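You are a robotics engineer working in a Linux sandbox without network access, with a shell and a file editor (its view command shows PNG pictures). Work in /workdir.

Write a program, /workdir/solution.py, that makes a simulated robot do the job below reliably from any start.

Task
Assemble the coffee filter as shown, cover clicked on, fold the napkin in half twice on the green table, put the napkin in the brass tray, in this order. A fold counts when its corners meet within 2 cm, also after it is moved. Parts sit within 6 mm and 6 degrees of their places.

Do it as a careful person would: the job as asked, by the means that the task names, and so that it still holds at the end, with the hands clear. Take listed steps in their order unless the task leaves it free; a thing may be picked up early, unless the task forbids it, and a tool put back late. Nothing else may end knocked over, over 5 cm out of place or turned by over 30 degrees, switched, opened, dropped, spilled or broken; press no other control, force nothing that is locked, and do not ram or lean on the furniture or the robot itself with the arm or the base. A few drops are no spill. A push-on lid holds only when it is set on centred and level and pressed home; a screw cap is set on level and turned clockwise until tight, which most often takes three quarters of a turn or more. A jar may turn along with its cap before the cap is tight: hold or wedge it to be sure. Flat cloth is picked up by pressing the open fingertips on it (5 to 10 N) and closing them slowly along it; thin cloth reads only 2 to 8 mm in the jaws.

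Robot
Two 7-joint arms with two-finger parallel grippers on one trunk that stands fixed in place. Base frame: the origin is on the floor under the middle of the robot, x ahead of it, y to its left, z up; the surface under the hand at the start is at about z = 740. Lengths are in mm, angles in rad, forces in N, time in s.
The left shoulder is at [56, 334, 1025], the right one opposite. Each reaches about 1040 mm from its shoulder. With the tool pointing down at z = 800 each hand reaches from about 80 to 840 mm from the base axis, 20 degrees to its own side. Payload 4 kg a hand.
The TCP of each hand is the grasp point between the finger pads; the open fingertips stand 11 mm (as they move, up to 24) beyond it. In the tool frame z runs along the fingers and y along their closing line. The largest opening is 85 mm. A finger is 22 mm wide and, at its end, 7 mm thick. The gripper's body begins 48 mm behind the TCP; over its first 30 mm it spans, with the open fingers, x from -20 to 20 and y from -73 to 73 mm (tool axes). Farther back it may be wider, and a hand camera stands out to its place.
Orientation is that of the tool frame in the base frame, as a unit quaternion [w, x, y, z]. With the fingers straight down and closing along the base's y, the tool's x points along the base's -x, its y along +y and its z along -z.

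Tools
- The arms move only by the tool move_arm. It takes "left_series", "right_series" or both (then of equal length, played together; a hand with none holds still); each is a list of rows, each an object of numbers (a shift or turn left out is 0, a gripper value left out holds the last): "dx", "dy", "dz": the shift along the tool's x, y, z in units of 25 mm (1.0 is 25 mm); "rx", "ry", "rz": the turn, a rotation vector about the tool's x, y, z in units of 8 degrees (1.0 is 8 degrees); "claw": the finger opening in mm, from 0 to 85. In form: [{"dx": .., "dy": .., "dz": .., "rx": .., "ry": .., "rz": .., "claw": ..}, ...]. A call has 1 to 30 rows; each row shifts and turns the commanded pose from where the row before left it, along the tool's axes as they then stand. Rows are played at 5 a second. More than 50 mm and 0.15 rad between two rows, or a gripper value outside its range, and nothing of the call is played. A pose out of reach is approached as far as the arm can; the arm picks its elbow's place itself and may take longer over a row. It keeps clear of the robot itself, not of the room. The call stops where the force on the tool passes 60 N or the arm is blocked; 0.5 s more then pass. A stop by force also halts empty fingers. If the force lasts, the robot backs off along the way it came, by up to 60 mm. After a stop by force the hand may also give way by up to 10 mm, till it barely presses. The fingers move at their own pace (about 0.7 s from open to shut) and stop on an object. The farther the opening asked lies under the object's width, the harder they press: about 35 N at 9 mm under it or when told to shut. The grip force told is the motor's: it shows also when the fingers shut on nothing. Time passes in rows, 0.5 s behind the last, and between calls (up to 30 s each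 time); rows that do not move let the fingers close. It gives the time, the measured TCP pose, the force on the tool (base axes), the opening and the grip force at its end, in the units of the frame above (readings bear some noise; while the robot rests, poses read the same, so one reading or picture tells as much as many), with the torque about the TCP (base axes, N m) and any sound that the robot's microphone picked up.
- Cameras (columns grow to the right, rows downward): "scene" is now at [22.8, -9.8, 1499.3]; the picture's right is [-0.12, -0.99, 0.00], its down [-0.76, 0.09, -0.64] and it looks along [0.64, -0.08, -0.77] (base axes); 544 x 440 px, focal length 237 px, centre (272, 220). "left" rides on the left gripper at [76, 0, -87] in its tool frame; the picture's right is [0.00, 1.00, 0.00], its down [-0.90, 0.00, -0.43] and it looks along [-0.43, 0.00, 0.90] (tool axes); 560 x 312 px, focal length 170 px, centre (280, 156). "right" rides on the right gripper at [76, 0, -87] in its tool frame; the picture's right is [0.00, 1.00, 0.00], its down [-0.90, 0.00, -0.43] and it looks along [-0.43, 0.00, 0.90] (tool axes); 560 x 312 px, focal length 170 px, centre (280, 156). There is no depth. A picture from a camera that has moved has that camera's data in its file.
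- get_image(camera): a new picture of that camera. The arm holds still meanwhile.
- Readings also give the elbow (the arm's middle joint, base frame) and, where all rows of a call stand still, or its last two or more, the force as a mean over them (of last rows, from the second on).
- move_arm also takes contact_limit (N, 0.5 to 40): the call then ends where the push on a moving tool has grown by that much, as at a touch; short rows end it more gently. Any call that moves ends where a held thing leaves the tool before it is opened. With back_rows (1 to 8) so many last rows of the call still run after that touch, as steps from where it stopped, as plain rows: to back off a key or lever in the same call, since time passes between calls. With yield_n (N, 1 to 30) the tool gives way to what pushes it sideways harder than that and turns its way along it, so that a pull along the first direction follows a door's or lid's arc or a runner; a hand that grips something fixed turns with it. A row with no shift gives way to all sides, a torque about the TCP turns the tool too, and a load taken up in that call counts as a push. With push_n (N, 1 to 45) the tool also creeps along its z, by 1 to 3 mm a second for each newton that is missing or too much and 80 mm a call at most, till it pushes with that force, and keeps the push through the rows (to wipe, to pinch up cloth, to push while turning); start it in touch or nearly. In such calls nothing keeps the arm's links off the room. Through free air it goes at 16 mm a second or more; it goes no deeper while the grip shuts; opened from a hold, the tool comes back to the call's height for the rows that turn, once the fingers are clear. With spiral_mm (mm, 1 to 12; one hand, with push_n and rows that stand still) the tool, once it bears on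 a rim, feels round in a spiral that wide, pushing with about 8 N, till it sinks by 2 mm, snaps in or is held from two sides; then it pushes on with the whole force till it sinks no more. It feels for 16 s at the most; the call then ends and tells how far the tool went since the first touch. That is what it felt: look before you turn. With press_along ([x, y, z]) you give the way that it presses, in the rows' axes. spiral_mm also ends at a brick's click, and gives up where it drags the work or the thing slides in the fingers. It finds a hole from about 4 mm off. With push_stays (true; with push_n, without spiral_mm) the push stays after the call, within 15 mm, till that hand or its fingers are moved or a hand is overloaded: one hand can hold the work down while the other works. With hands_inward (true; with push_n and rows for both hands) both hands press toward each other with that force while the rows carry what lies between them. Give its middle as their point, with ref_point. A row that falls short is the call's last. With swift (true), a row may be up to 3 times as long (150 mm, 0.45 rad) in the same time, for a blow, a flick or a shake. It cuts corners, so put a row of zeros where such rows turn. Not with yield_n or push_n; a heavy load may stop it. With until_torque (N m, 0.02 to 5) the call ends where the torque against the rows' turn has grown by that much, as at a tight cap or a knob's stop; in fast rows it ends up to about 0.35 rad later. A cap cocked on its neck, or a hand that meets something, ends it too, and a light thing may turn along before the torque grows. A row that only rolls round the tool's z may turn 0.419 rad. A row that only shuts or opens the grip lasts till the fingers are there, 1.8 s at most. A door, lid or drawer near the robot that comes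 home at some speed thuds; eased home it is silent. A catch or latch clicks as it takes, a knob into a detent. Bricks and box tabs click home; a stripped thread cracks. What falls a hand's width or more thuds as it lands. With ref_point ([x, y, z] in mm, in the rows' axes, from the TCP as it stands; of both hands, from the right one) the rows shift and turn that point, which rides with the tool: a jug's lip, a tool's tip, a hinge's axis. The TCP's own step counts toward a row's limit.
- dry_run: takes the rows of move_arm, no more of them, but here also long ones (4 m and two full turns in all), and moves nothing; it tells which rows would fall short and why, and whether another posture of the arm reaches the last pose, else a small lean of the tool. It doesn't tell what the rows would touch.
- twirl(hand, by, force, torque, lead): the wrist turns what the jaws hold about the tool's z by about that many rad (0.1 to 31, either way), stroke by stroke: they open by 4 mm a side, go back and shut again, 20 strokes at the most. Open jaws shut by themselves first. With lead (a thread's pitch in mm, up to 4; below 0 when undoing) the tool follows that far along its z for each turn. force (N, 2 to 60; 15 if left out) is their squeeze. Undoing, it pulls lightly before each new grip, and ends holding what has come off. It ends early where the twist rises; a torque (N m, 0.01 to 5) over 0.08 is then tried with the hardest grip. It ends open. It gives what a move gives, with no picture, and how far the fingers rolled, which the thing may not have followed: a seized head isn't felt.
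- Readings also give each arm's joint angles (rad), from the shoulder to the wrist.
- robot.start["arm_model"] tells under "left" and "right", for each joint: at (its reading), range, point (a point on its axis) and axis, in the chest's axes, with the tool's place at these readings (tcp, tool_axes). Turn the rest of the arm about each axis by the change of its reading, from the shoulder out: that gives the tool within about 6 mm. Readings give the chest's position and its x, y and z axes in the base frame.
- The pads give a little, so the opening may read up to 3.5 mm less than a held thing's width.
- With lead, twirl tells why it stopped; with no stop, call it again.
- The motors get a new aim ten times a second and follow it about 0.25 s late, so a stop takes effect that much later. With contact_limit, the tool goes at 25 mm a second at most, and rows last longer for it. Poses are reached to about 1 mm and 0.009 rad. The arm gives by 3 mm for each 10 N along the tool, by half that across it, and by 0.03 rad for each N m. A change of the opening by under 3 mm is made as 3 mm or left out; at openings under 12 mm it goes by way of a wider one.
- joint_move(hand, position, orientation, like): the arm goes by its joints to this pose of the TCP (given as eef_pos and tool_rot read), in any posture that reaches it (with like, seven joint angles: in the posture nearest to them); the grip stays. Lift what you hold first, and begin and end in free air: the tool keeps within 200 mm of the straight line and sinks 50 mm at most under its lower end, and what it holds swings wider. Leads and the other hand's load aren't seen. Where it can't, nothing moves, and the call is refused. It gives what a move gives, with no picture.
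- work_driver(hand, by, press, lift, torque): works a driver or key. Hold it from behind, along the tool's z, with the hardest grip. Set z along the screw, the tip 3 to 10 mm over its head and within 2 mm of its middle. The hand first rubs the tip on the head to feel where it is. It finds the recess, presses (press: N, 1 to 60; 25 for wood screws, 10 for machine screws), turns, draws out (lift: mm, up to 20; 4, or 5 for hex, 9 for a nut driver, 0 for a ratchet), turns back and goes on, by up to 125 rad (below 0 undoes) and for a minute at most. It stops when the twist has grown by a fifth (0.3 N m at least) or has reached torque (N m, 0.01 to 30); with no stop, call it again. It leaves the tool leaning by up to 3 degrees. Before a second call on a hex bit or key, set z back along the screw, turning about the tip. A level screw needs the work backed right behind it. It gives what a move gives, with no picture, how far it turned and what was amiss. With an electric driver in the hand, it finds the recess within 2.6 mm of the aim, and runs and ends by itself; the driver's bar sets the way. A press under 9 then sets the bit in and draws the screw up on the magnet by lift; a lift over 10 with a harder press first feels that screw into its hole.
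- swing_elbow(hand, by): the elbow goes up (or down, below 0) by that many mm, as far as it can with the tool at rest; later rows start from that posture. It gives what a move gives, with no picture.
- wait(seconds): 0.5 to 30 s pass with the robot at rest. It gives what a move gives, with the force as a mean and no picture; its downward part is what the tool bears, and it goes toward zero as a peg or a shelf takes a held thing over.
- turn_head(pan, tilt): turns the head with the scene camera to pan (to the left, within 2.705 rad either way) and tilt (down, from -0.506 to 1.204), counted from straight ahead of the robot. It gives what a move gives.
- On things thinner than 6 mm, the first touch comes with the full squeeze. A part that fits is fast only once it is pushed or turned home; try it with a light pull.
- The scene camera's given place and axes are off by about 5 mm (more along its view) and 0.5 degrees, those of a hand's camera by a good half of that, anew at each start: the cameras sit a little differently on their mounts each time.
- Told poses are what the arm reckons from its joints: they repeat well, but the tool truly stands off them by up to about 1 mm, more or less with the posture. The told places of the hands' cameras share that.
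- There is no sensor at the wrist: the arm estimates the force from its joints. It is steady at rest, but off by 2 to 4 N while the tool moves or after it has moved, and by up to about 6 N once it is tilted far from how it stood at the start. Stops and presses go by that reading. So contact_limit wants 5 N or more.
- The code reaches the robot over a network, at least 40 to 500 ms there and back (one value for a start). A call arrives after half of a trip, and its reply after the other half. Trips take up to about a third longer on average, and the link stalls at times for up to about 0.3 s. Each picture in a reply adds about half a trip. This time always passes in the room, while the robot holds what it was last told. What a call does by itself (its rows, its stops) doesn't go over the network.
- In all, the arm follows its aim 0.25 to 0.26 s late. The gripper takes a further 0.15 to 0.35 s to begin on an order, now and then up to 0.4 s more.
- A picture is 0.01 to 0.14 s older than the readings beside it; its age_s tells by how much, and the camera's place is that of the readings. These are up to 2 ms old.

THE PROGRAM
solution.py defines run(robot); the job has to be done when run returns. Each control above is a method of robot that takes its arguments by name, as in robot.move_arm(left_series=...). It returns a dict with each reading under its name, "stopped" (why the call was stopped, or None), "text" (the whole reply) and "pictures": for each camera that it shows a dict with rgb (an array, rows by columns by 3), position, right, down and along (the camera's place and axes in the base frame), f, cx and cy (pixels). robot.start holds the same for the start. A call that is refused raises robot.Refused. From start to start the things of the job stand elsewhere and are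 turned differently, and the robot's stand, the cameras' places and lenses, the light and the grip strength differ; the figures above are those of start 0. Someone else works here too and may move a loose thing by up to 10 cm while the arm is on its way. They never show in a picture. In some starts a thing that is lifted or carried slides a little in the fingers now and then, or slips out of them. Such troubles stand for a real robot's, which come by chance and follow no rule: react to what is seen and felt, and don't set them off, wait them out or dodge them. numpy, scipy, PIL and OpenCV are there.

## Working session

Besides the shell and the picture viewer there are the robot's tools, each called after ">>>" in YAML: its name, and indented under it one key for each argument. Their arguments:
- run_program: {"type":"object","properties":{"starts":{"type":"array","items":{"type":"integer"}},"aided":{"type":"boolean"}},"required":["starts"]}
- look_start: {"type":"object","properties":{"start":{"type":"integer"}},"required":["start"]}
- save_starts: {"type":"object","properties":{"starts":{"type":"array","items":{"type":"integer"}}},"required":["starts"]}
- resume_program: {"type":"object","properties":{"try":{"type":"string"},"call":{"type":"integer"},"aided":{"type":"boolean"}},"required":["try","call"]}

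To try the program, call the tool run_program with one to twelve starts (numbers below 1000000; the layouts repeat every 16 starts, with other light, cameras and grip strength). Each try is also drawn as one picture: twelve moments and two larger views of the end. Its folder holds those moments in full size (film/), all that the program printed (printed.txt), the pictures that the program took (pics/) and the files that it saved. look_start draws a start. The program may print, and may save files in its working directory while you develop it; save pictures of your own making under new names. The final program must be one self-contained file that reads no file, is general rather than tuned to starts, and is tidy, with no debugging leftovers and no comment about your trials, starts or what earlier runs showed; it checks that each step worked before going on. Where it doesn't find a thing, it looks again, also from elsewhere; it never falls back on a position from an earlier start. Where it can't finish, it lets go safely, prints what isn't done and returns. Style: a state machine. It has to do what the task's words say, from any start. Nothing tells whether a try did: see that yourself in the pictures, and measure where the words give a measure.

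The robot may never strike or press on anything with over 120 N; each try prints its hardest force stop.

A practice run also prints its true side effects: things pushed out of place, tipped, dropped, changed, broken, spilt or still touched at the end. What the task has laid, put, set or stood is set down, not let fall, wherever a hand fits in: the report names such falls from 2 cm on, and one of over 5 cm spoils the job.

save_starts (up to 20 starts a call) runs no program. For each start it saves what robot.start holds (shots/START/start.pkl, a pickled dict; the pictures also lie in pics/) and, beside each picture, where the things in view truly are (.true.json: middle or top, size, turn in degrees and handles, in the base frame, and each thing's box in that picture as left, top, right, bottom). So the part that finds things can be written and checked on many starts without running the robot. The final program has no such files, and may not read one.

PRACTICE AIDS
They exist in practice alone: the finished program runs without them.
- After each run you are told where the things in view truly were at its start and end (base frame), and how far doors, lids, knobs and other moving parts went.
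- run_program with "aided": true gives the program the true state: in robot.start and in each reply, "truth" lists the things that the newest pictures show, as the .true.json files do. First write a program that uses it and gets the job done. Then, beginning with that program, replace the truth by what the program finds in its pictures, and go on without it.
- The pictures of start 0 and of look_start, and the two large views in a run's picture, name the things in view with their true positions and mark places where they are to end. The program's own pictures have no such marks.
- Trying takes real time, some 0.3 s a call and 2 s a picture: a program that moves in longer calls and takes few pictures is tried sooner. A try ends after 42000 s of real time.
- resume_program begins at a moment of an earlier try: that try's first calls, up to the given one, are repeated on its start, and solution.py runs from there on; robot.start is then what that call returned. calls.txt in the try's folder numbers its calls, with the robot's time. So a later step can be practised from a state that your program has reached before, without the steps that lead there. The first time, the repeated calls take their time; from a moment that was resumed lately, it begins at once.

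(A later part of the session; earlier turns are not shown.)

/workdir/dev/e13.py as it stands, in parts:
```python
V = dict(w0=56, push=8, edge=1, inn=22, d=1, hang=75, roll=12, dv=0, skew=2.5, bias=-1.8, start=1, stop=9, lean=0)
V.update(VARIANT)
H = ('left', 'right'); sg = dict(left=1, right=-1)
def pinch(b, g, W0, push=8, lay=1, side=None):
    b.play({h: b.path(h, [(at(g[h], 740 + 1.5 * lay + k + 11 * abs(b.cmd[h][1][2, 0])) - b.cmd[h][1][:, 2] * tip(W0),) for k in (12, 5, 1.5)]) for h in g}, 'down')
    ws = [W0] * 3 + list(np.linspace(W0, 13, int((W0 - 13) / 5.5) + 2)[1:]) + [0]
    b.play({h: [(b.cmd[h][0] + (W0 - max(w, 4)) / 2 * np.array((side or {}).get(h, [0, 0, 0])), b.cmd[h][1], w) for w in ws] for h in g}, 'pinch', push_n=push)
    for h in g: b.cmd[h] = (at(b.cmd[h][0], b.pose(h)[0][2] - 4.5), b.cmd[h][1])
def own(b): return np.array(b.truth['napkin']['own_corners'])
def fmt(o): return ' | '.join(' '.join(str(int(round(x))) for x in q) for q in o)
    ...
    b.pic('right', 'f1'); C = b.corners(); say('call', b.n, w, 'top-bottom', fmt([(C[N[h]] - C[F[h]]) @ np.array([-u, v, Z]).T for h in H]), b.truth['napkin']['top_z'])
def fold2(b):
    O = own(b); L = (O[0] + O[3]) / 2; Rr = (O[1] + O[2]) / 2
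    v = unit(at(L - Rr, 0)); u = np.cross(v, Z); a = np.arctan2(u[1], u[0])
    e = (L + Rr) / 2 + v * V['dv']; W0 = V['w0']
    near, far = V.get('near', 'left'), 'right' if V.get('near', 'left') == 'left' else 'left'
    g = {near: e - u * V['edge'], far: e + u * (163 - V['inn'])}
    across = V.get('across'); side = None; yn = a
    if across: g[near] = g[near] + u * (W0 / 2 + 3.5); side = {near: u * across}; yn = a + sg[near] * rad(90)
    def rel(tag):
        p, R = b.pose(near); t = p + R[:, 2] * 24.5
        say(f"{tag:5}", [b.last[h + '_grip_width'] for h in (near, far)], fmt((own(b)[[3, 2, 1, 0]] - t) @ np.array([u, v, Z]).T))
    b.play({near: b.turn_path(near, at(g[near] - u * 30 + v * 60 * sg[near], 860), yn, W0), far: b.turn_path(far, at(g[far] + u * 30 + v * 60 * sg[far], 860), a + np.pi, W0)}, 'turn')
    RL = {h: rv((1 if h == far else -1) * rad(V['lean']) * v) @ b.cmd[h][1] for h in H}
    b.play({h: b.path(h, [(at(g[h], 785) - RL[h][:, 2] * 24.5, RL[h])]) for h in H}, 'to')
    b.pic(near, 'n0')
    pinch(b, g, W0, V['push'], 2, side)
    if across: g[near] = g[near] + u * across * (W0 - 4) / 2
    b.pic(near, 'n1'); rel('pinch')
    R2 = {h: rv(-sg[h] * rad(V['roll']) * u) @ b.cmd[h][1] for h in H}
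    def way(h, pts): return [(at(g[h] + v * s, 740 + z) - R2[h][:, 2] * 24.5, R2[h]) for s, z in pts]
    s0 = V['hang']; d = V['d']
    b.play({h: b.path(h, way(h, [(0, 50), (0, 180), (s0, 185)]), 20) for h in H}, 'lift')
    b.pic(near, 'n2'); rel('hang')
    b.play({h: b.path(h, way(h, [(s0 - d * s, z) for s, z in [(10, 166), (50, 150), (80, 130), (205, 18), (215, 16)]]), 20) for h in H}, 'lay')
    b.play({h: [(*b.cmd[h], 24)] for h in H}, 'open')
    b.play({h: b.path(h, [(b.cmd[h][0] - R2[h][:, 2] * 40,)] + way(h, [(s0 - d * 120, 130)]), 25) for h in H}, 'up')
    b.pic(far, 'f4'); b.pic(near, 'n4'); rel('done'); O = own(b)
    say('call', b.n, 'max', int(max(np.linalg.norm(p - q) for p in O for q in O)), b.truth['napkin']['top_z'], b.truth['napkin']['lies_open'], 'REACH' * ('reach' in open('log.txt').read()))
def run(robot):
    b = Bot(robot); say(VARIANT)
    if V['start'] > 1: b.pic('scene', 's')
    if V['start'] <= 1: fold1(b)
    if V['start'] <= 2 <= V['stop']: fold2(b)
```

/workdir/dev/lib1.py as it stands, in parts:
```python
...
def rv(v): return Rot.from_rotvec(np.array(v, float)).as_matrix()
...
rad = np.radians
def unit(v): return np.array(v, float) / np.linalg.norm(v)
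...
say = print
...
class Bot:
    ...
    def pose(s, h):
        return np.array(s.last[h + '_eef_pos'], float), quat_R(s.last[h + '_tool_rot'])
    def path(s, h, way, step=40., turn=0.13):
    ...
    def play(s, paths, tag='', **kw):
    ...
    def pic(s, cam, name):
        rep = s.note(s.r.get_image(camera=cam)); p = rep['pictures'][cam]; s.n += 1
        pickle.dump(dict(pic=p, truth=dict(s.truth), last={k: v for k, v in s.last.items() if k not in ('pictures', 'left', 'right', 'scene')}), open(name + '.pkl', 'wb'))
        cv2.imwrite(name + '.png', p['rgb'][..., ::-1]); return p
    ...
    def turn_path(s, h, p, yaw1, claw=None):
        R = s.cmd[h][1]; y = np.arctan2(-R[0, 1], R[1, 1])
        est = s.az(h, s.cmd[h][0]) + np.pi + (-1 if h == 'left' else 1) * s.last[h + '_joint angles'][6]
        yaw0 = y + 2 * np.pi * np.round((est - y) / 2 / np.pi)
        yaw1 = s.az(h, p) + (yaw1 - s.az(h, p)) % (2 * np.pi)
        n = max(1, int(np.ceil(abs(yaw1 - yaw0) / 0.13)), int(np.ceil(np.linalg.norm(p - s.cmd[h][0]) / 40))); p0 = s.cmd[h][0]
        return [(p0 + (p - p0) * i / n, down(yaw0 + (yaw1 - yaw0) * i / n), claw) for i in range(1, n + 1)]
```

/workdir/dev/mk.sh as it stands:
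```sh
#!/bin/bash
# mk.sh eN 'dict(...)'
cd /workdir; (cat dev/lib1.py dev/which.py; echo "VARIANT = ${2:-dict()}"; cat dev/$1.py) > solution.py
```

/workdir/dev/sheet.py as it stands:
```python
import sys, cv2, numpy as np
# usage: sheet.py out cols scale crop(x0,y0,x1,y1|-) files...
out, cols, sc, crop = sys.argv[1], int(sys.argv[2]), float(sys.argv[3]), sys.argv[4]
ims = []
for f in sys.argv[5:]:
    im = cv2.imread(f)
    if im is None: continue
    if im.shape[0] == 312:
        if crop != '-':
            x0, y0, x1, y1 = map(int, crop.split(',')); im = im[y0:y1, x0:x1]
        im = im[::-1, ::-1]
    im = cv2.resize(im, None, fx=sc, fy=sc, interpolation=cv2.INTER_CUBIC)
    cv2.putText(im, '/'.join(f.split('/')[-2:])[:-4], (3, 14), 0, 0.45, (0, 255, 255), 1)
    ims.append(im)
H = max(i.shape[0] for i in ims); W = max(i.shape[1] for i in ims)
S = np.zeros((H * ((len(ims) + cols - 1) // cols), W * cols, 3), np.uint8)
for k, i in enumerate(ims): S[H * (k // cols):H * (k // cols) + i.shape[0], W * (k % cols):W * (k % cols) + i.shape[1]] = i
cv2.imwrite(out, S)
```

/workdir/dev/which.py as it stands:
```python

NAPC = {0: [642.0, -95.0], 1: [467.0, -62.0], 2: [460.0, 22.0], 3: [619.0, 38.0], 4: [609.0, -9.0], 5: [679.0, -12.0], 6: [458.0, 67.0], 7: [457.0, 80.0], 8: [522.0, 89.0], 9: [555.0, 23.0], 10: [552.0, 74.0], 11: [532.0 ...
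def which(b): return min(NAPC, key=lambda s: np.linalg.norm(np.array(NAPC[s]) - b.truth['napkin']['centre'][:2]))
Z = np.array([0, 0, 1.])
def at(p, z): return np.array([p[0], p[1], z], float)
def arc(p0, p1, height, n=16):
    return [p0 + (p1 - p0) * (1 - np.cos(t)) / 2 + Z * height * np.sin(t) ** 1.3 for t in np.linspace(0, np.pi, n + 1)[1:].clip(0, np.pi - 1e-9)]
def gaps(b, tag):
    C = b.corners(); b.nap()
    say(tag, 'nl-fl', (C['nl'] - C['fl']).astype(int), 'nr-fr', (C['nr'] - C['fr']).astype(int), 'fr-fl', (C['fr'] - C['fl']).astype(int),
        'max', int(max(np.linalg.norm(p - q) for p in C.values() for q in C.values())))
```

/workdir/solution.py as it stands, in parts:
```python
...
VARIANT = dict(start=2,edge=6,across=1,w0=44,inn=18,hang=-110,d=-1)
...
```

View /tmp/a.png

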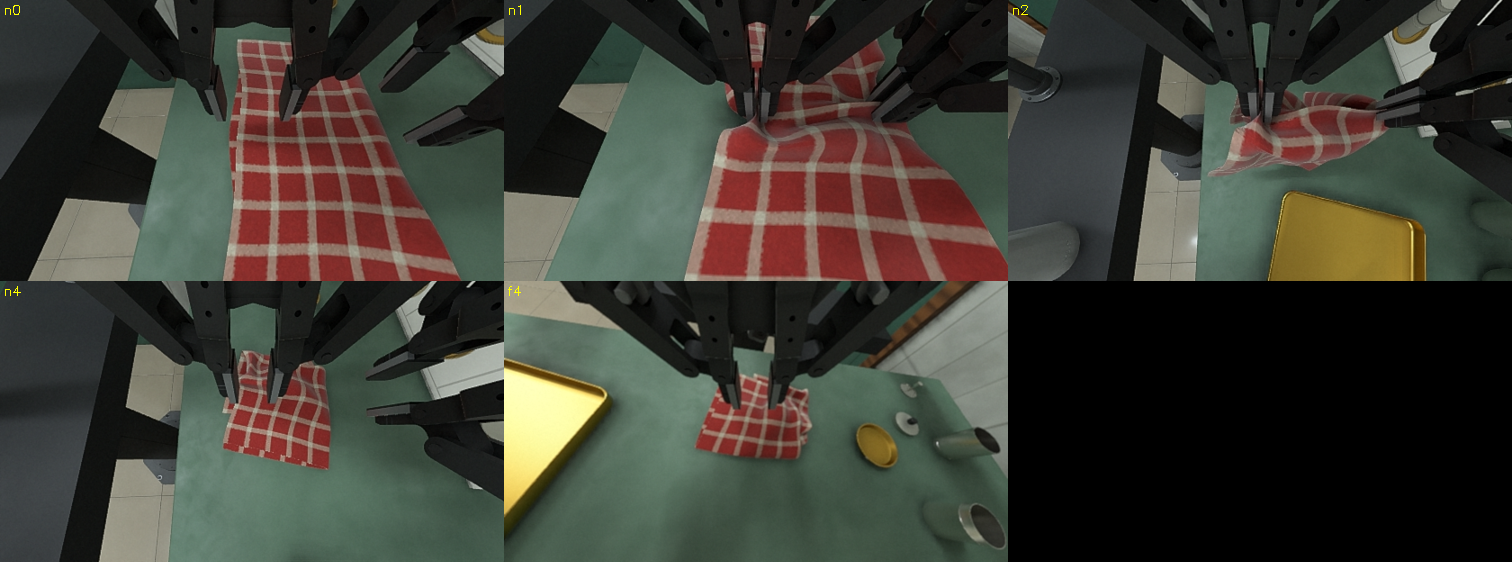

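```bash
cd /workdir
python3 - <<'E'
s=open('/workdir/dev/e13.py').read()
i=s.index("def fold2(b):"); j=s.index("def run(robot):")
s=s[:i]+'''def fold2(b):
    O = own(b); L = (O[0] + O[3]) / 2; Rr = (O[1] + O[2]) / 2
    v = unit(at(L - Rr, 0)); u = np.cross(v, Z); a = np.arctan2(u[1], u[0]); e = (L + Rr) / 2; W0 = V['w0']; h = 'right'
    M = np.array([u, v, Z]).T; half = np.linalg.norm(L - Rr) / 2
    g = e + u * V['along'] + v * (-half - V['out'] + W0 / 2 + 3.5)
    def rel(tag):
        p, R = b.pose(h); t = p + R[:, 2] * 24.5
        say(f"{tag:5}", b.last[h + '_grip_width'], 'tip', fmt([(t - at(e, 741)) @ M]), ':', fmt((own(b)[[3, 2, 1, 0]] - at(e, 741)) @ M))
    b.play({'left': b.turn_path('left', at(e + v * 130 - u * 130, 960), a + rad(15), 85), h: b.turn_path(h, at(g, 830), a + np.pi, W0)}, 'turn')
    b.pic(h, 'r0'); rel('start')
    pinch(b, {h: g}, W0, V['push'], 1, {h: v})
    b.pic(h, 'r1'); rel('pinch')
    R0 = b.cmd[h][1]; s0 = (b.cmd[h][0] - e) @ v; s1 = V['end']
    def way(pts): return [(at(e + u * V['along'] + v * s, 740 + z) - rv(-rad(t) * u) @ R0[:, 2] * 24.5, rv(-rad(t) * u) @ R0) for s, z, t in pts]
    T = V['tilt']; hh = V['high']
    b.play({h: b.path(h, way([(s0 + 3, 25, 0), (s0 * .7, hh * .7, 0), (s0 * .2, hh, T * .3)]), 20)}, 'flip')
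    b.pic('left', 'l2'); rel('up')
    b.play({h: b.path(h, way([(s1 * .3, hh * .9, T * .5), (s1 * .75, hh * .55, T), (s1, 16, T)]), 20)}, 'flip')
    b.pic('left', 'l3'); b.pic(h, 'r3'); rel('over')
    b.play({h: [w + (14,) for w in way([(s1 + 5, 14, T)] * 3)] + [w + (30,) for w in way([(s1 + 13, 10, T)] * 3)]}, 'open')
    b.pic('left', 'l4'); rel('open')
    if V['sweep']:
        b.play({h: b.path(h, way([(s1 + 16, V['sz'], T), (s1 + 16 + V['sweep'], V['sz'], T)]), 8)}, 'sweep')
    b.play({h: b.path(h, [(b.cmd[h][0] + Z * 50,)] + way([(0, 150, 0)]), 25)}, 'up')
    b.pic('left', 'l5'); b.pic(h, 'r5'); rel('done'); O = own(b)
    say('call', b.n, 'max', int(max(np.linalg.norm(p - q) for p in O for q in O)), b.truth['napkin']['top_z'], b.truth['napkin']['lies_open'], 'REACH' * ('reach' in open('log.txt').read()))
'''+s[j:]
s=s.replace("V.update(VARIANT)","V.update(w0=40, along=65, out=0, end=122, tilt=0, high=105, sweep=45, sz=6); V.update(VARIANT)")
open('/workdir/dev/e14.py','w').write(s)
E
dev/mk.sh e14 "dict(start=2)"
```

```text
(no output)
```

>>> resume_program:
  try: "024_start11"
  call: 9
  aided: true

```text
start 11: the program ran to its end; ended at 51 s after 17 calls; force stops 0; side effects: none; picture: runs/030_start11/film.png
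truly, at the start (base frame, mm): drip saucer middle [534.0, 221.0, 746.0], turned -116.0 degrees; filter pot middle [665.0, 299.0, 770.0], turned 151.0 degrees; coffee chamber middle [536.0, 412.0, 773.0], turned -111.0 degrees; plunger middle [376.0, 403.0, 756.0], turned 156.0 degrees; filter cover middle [481.0, 330.0, 752.0], turned 94.0 degrees; napkin middle [532.0, -63.0, 740.0], its own corners [[359.0, 118.0, 741.0], [355.0, -225.0, 741.0], [696.0, -237.0, 741.0], [701.0, 107.0, 741.0]], 100% lying open; green table top [662.0, -50.0, 740.0], turned -90.0 degrees; tray top [555.0, -387.0, 744.0], turned -105.0 degrees; leaflet middle [835.0, 66.0, 873.0], turned -86.0 degrees; brass tray middle [555.0, -387.0, 751.0], turned -105.0 degrees; coffee beaker middle [830.0, -300.0, 775.0], turned 90.0 degrees
truly, at the end (base frame, mm): drip saucer middle [534.0, 221.0, 746.0], turned -116.0 degrees; filter pot middle [665.0, 299.0, 770.0], turned 151.0 degrees; coffee chamber middle [536.0, 412.0, 773.0], turned -111.0 degrees; plunger middle [376.0, 403.0, 756.0], turned 156.0 degrees; filter cover middle [481.0, 330.0, 752.0], turned 94.0 degrees; napkin middle [464.0, 19.0, 745.0], its own corners [[395.0, 139.0, 741.0], [415.0, 138.0, 747.0], [345.0, -104.0, 743.0], [402.0, 129.0, 741.0]], 37% lying open; tray top [555.0, -387.0, 744.0], turned -105.0 degrees; brass tray middle [555.0, -387.0, 751.0], turned -105.0 degrees; leaflet middle [835.0, 66.0, 873.0], turned -86.0 degrees
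{'start': 2}
start 40.0 tip 65 -149 65 : 4 167 0 | 5 -176 0 | -5 -167 0 | -4 177 0
pinch 3.1 tip 67 -130 0 : 4 166 0 | 17 -171 0 | 17 -164 1 | -5 176 0
up    2.5 tip 65 -26 105 : 4 166 0 | 6 -169 0 | 13 -55 109 | -5 176 0
over  2.5 tip 63 122 15 : 1 170 0 | -45 -77 0 | 8 98 14 | -7 180 0
open  30.1 tip 64 135 10 : 1 171 0 | -45 -75 0 | 6 161 30 | -7 181 0
done  30.1 tip 64 0 150 : 2 183 0 | -47 -52 2 | 15 192 6 | -5 193 0
call 17 max 251 777.0 0.37
```

```bash
cd /workdir; cd runs/030_start11; grep -B2 "|" log.txt | cut -c1-150; python3 ../../dev/sheet.py /tmp/a.png 3 0.9 - r0.png r1.png r3.png l2.png l3.png l4.png l5.png r5.png
```

```text
(no output)
```

View /tmp/a.png

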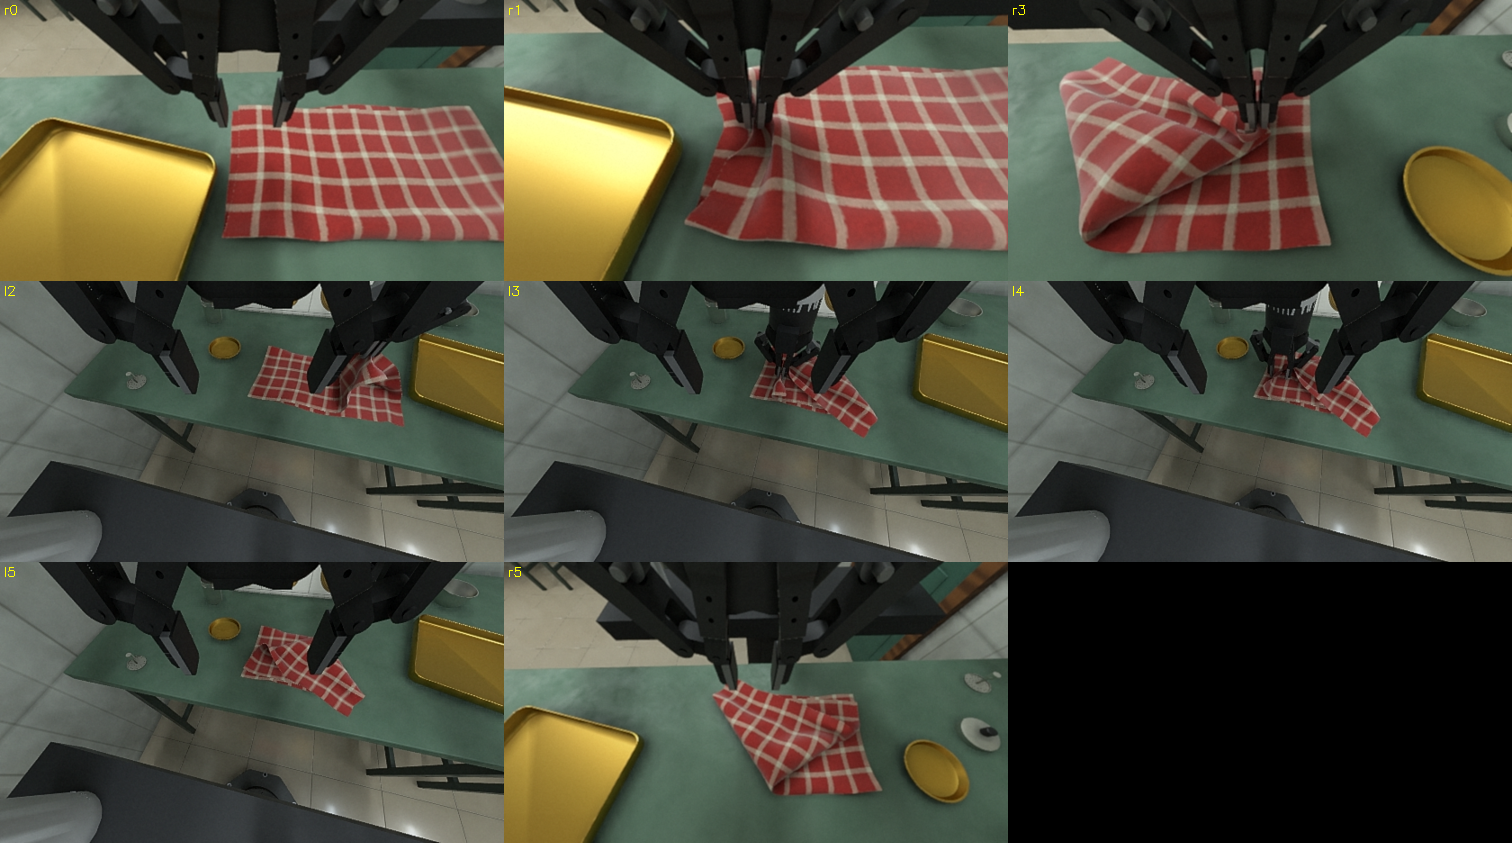

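```bash
cd /workdir
python3 - <<'E'
s=open('/workdir/dev/e13.py').read()
i=s.index("def fold2(b):"); j=s.index("def run(robot):")
s=s[:i]+'''def fold2(b):
    O = own(b); L = (O[0] + O[3]) / 2; Rr = (O[1] + O[2]) / 2
    v = unit(at(L - Rr, 0)); u = np.cross(v, Z); a = np.arctan2(u[1], u[0]); h = 'right'; M = np.array([u, v, Z]).T
    b.play({'left': b.path('left', [(np.array([450, 300, 950.]),)]), h: b.turn_path(h, at(Rr, 830), a + np.pi, 0)}, 'turn')
    for k, (F, step, du, dv, d) in enumerate(V['tests']):
        O = own(b); c = (O[1] + O[2]) / 2; g = c + u * du + v * dv
        b.play({h: b.path(h, [(at(g, 766.5 + 12),), (at(g, 766.5 + 1),)])}, 'down')
        n = int(abs(d) / step)
        b.play({h: [(*b.cmd[h], None)] * 4 + [(b.cmd[h][0] + v * d * (i + 1) / n, b.cmd[h][1], None) for i in range(n)]}, 'drag', push_n=F)
        p = b.pose(h)[0]; f = np.array(b.last[h + '_force']) @ M
        b.pic(h, f'd{k}'); D = (own(b) - O) @ M
        say(F, step, du, dv, d, 'hand', fmt([(p - at(g, 765.5)) @ M]), 'F', fmt([f]), 'bottom', fmt([D[2]]), 'top', fmt([D[1]]))
        b.play({h: [(b.cmd[h][0] + Z * (10 + F * .4), b.cmd[h][1], None), (b.cmd[h][0] + Z * 40, b.cmd[h][1], None)]}, 'up')
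        b.cmd[h] = (b.pose(h)[0], b.cmd[h][1]); b.pic(h, f'u{k}')
'''+s[j:]
open('/workdir/dev/e15.py','w').write(s)
E
dev/mk.sh e15 "dict(start=2,tests=[(8,3,35,35,-12),(8,3,35,45,12),(8,1,35,35,-12),(8,1,35,45,12),(3,3,35,35,-12),(3,3,35,45,12),(20,3,35,35,-12),(20,3,35,45,12),(8,12,35,35,-12),(8,12,35,45,12),(8,3,15,25,-12),(8,3,15,35,12)])"
```

```text
(no output)
```

>>> resume_program:
  try: "024_start11"
  call: 9
  aided: true

```text
start 11: the program ran to its end; ended at 92 s after 62 calls; force stops 0; side effects: none; picture: runs/031_start11/film.png
truly, at the start (base frame, mm): drip saucer middle [534.0, 221.0, 746.0], turned -116.0 degrees; filter pot middle [665.0, 299.0, 770.0], turned 151.0 degrees; coffee chamber middle [536.0, 412.0, 773.0], turned -111.0 degrees; plunger middle [376.0, 403.0, 756.0], turned 156.0 degrees; filter cover middle [481.0, 330.0, 752.0], turned 94.0 degrees; napkin middle [532.0, -63.0, 740.0], its own corners [[359.0, 118.0, 741.0], [355.0, -225.0, 741.0], [696.0, -237.0, 741.0], [701.0, 107.0, 741.0]], 100% lying open; green table top [662.0, -50.0, 740.0], turned -90.0 degrees; tray top [555.0, -387.0, 744.0], turned -105.0 degrees; leaflet middle [835.0, 66.0, 873.0], turned -86.0 degrees; brass tray middle [555.0, -387.0, 751.0], turned -105.0 degrees; coffee beaker middle [830.0, -300.0, 775.0], turned 90.0 degrees
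truly, at the end (base frame, mm): drip saucer middle [534.0, 221.0, 746.0], turned -116.0 degrees; filter pot middle [665.0, 299.0, 770.0], turned 151.0 degrees; coffee chamber middle [536.0, 412.0, 773.0], turned -111.0 degrees; plunger middle [376.0, 403.0, 756.0], turned 156.0 degrees; filter cover middle [481.0, 330.0, 752.0], turned 94.0 degrees; napkin middle [473.0, -79.0, 741.0], its own corners [[382.0, 94.0, 741.0], [395.0, -244.0, 741.0], [405.0, -248.0, 741.0], [390.0, 86.0, 741.0]], 51% lying open; green table top [662.0, -50.0, 740.0], turned -90.0 degrees; tray top [555.0, -387.0, 744.0], turned -105.0 degrees; brass tray middle [555.0, -387.0, 751.0], turned -105.0 degrees; coffee beaker middle [830.0, -300.0, 775.0], turned 90.0 degrees
{'start': 2, 'tests': [(8, 3, 35, 35, -12), (8, 3, 35, 45, 12), (8, 1, 35, 35, -12), (8, 1, 35, 45, 12), (3, 3, 35, 35, -12), (3, 3, 35, 45, 12), (20, 3, 35, 35, -12), (20, 3, 35, 45, 12), (8, 12, 35, 35, -12), (8, 12, 35, 45, 12), (8, 3, 15, 25, -12), (8, 3, 15, 35, 12)]}
8 3 35 35 -12 hand 1 -11 0 F -1 2 10 bottom 1 -10 0 top 2 -10 2
8 3 35 45 12 hand 0 12 0 F 0 -4 6 bottom 0 13 0 top 1 12 0
8 1 35 35 -12 hand 2 -11 0 F -1 2 9 bottom 2 -10 0 top 2 -11 0
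8 1 35 45 12 hand 1 12 0 F 0 -4 6 bottom 1 11 0 top 1 12 0
3 3 35 35 -12 hand 0 -11 1 F 0 0 2 bottom 0 -11 0 top 0 -12 0
3 3 35 45 12 hand 0 12 0 F -1 -4 2 bottom -1 9 0 top 0 9 0
20 3 35 35 -12 hand 3 -8 0 F -1 4 20 bottom 2 -8 0 top 3 -8 0
20 3 35 45 12 hand 3 11 0 F -1 -7 20 bottom 2 11 0 top 2 12 0
8 12 35 35 -12 hand 0 -10 0 F 1 1 6 bottom 2 -11 0 top 1 -11 0
8 12 35 45 12 hand 1 12 0 F 0 -5 6 bottom 1 12 0 top 0 11 0
8 3 15 25 -12 hand 1 -11 0 F 0 2 7 bottom 2 -9 0 top 1 -10 0
8 3 15 35 12 hand 1 12 0 F -2 -4 7 bottom 3 11 0 top 2 11 0
```

```bash
cd /workdir
dev/mk.sh e13 "dict(start=2,edge=10.5,hang=-120,d=-1)"
```

```text
(no output)
```

>>> resume_program:
  try: "024_start11"
  call: 9
  aided: true

```text
start 11: the program ran to its end; ended at 57 s after 14 calls; force stops 0; side effects: none; picture: runs/032_start11/film.png
truly, at the start (base frame, mm): drip saucer middle [534.0, 221.0, 746.0], turned -116.0 degrees; filter pot middle [665.0, 299.0, 770.0], turned 151.0 degrees; coffee chamber middle [536.0, 412.0, 773.0], turned -111.0 degrees; plunger middle [376.0, 403.0, 756.0], turned 156.0 degrees; filter cover middle [481.0, 330.0, 752.0], turned 94.0 degrees; napkin middle [532.0, -63.0, 740.0], its own corners [[359.0, 118.0, 741.0], [355.0, -225.0, 741.0], [696.0, -237.0, 741.0], [701.0, 107.0, 741.0]], 100% lying open; green table top [662.0, -50.0, 740.0], turned -90.0 degrees; tray top [555.0, -387.0, 744.0], turned -105.0 degrees; leaflet middle [835.0, 66.0, 873.0], turned -86.0 degrees; brass tray middle [555.0, -387.0, 751.0], turned -105.0 degrees; coffee beaker middle [830.0, -300.0, 775.0], turned 90.0 degrees
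truly, at the end (base frame, mm): drip saucer middle [534.0, 221.0, 746.0], turned -116.0 degrees; filter pot middle [665.0, 299.0, 770.0], turned 151.0 degrees; coffee chamber middle [536.0, 412.0, 773.0], turned -111.0 degrees; plunger middle [376.0, 403.0, 756.0], turned 156.0 degrees; filter cover middle [481.0, 330.0, 752.0], turned 94.0 degrees; napkin middle [476.0, -23.0, 748.0], its own corners [[397.0, -79.0, 741.0], [406.0, -123.0, 741.0], [388.0, -112.0, 741.0], [407.0, -79.0, 740.0]], 27% lying open; green table top [662.0, -50.0, 740.0], turned -90.0 degrees; tray top [555.0, -387.0, 744.0], turned -105.0 degrees; leaflet middle [835.0, 66.0, 873.0], turned -86.0 degrees; brass tray middle [555.0, -387.0, 751.0], turned -105.0 degrees; coffee beaker middle [830.0, -300.0, 775.0], turned 90.0 degrees
{'start': 2, 'edge': 10.5, 'hang': -120, 'd': -1}
pinch [1.6, 3.7] 4 140 0 | 11 -151 0 | 3 -143 0 | -1 153 0
hang  [0.9, 1.9] 18 27 -157 | 7 -24 -150 | 12 -24 -146 | 15 31 -159
done  [23.6, 23.9] 25 -25 -130 | 7 -58 -129 | 25 -69 -129 | 15 -25 -129
call 14 max 44 779.0 0.27
```

>>> resume_program:
  try: "024_start9"
  call: 9
  aided: true

```text
start 9: the program ran to its end; ended at 57 s after 14 calls; force stops 0; side effects: none; picture: runs/033_start9/film.png
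truly, at the start (base frame, mm): drip saucer middle [650.0, 302.0, 746.0], turned 10.0 degrees; filter pot middle [634.0, 467.0, 770.0], turned 102.0 degrees; coffee chamber middle [385.0, 354.0, 773.0], turned 152.0 degrees; plunger middle [542.0, 271.0, 756.0], turned -29.0 degrees; filter cover middle [418.0, 506.0, 752.0], turned -131.0 degrees; napkin middle [555.0, 23.0, 740.0], its own corners [[371.0, 192.0, 741.0], [389.0, -150.0, 741.0], [730.0, -139.0, 741.0], [712.0, 203.0, 741.0]], 100% lying open; green table top [662.0, 50.0, 740.0], turned -90.0 degrees; tray top [460.0, -294.0, 744.0], turned -91.0 degrees; brass tray middle [460.0, -294.0, 751.0], turned -91.0 degrees; leaflet middle [832.0, 348.0, 873.0], turned -89.0 degrees
truly, at the end (base frame, mm): drip saucer middle [650.0, 302.0, 746.0], turned 10.0 degrees; filter pot middle [634.0, 467.0, 770.0], turned 102.0 degrees; coffee chamber middle [385.0, 354.0, 773.0], turned 152.0 degrees; plunger middle [542.0, 271.0, 756.0], turned -29.0 degrees; filter cover middle [418.0, 506.0, 752.0], turned -131.0 degrees; napkin middle [501.0, 22.0, 742.0], its own corners [[416.0, 201.0, 741.0], [425.0, -144.0, 741.0], [436.0, -153.0, 741.0], [422.0, 189.0, 741.0]], 52% lying open; green table top [662.0, 50.0, 740.0], turned -90.0 degrees; tray top [460.0, -294.0, 744.0], turned -91.0 degrees; brass tray middle [460.0, -294.0, 751.0], turned -91.0 degrees; coffee beaker middle [830.0, -200.0, 775.0], turned 90.0 degrees; leaflet middle [832.0, 348.0, 873.0], turned -89.0 degrees
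{'start': 2, 'edge': 10.5, 'hang': -120, 'd': -1}
pinch [31.6, 33.3] 33 141 2 | 37 -200 2 | 27 -191 2 | 29 154 2
hang  [34.7, 33.3] 20 286 -188 | 24 -57 -188 | 13 -47 -188 | 15 298 -188
done  [23.5, 24.1] 20 166 -133 | 23 -177 -133 | 13 -167 -133 | 14 178 -133
call 14 max 354 757.0 0.52 REACH
```

```bash
cd /workdir; ls dev; ls runs | tail -5
```

```text
e1.py
e10.py
e11.py
e12.py
e13.py
e14.py
e15.py
e2.py
e3.py
e4.py
e5.py
e6.py
e7.py
e8.py
e9.py
lib0.py
lib1.py
mk.sh
rect.py
sheet.py
which.py
029_start11
030_start11
031_start11
032_start11
033_start9
```

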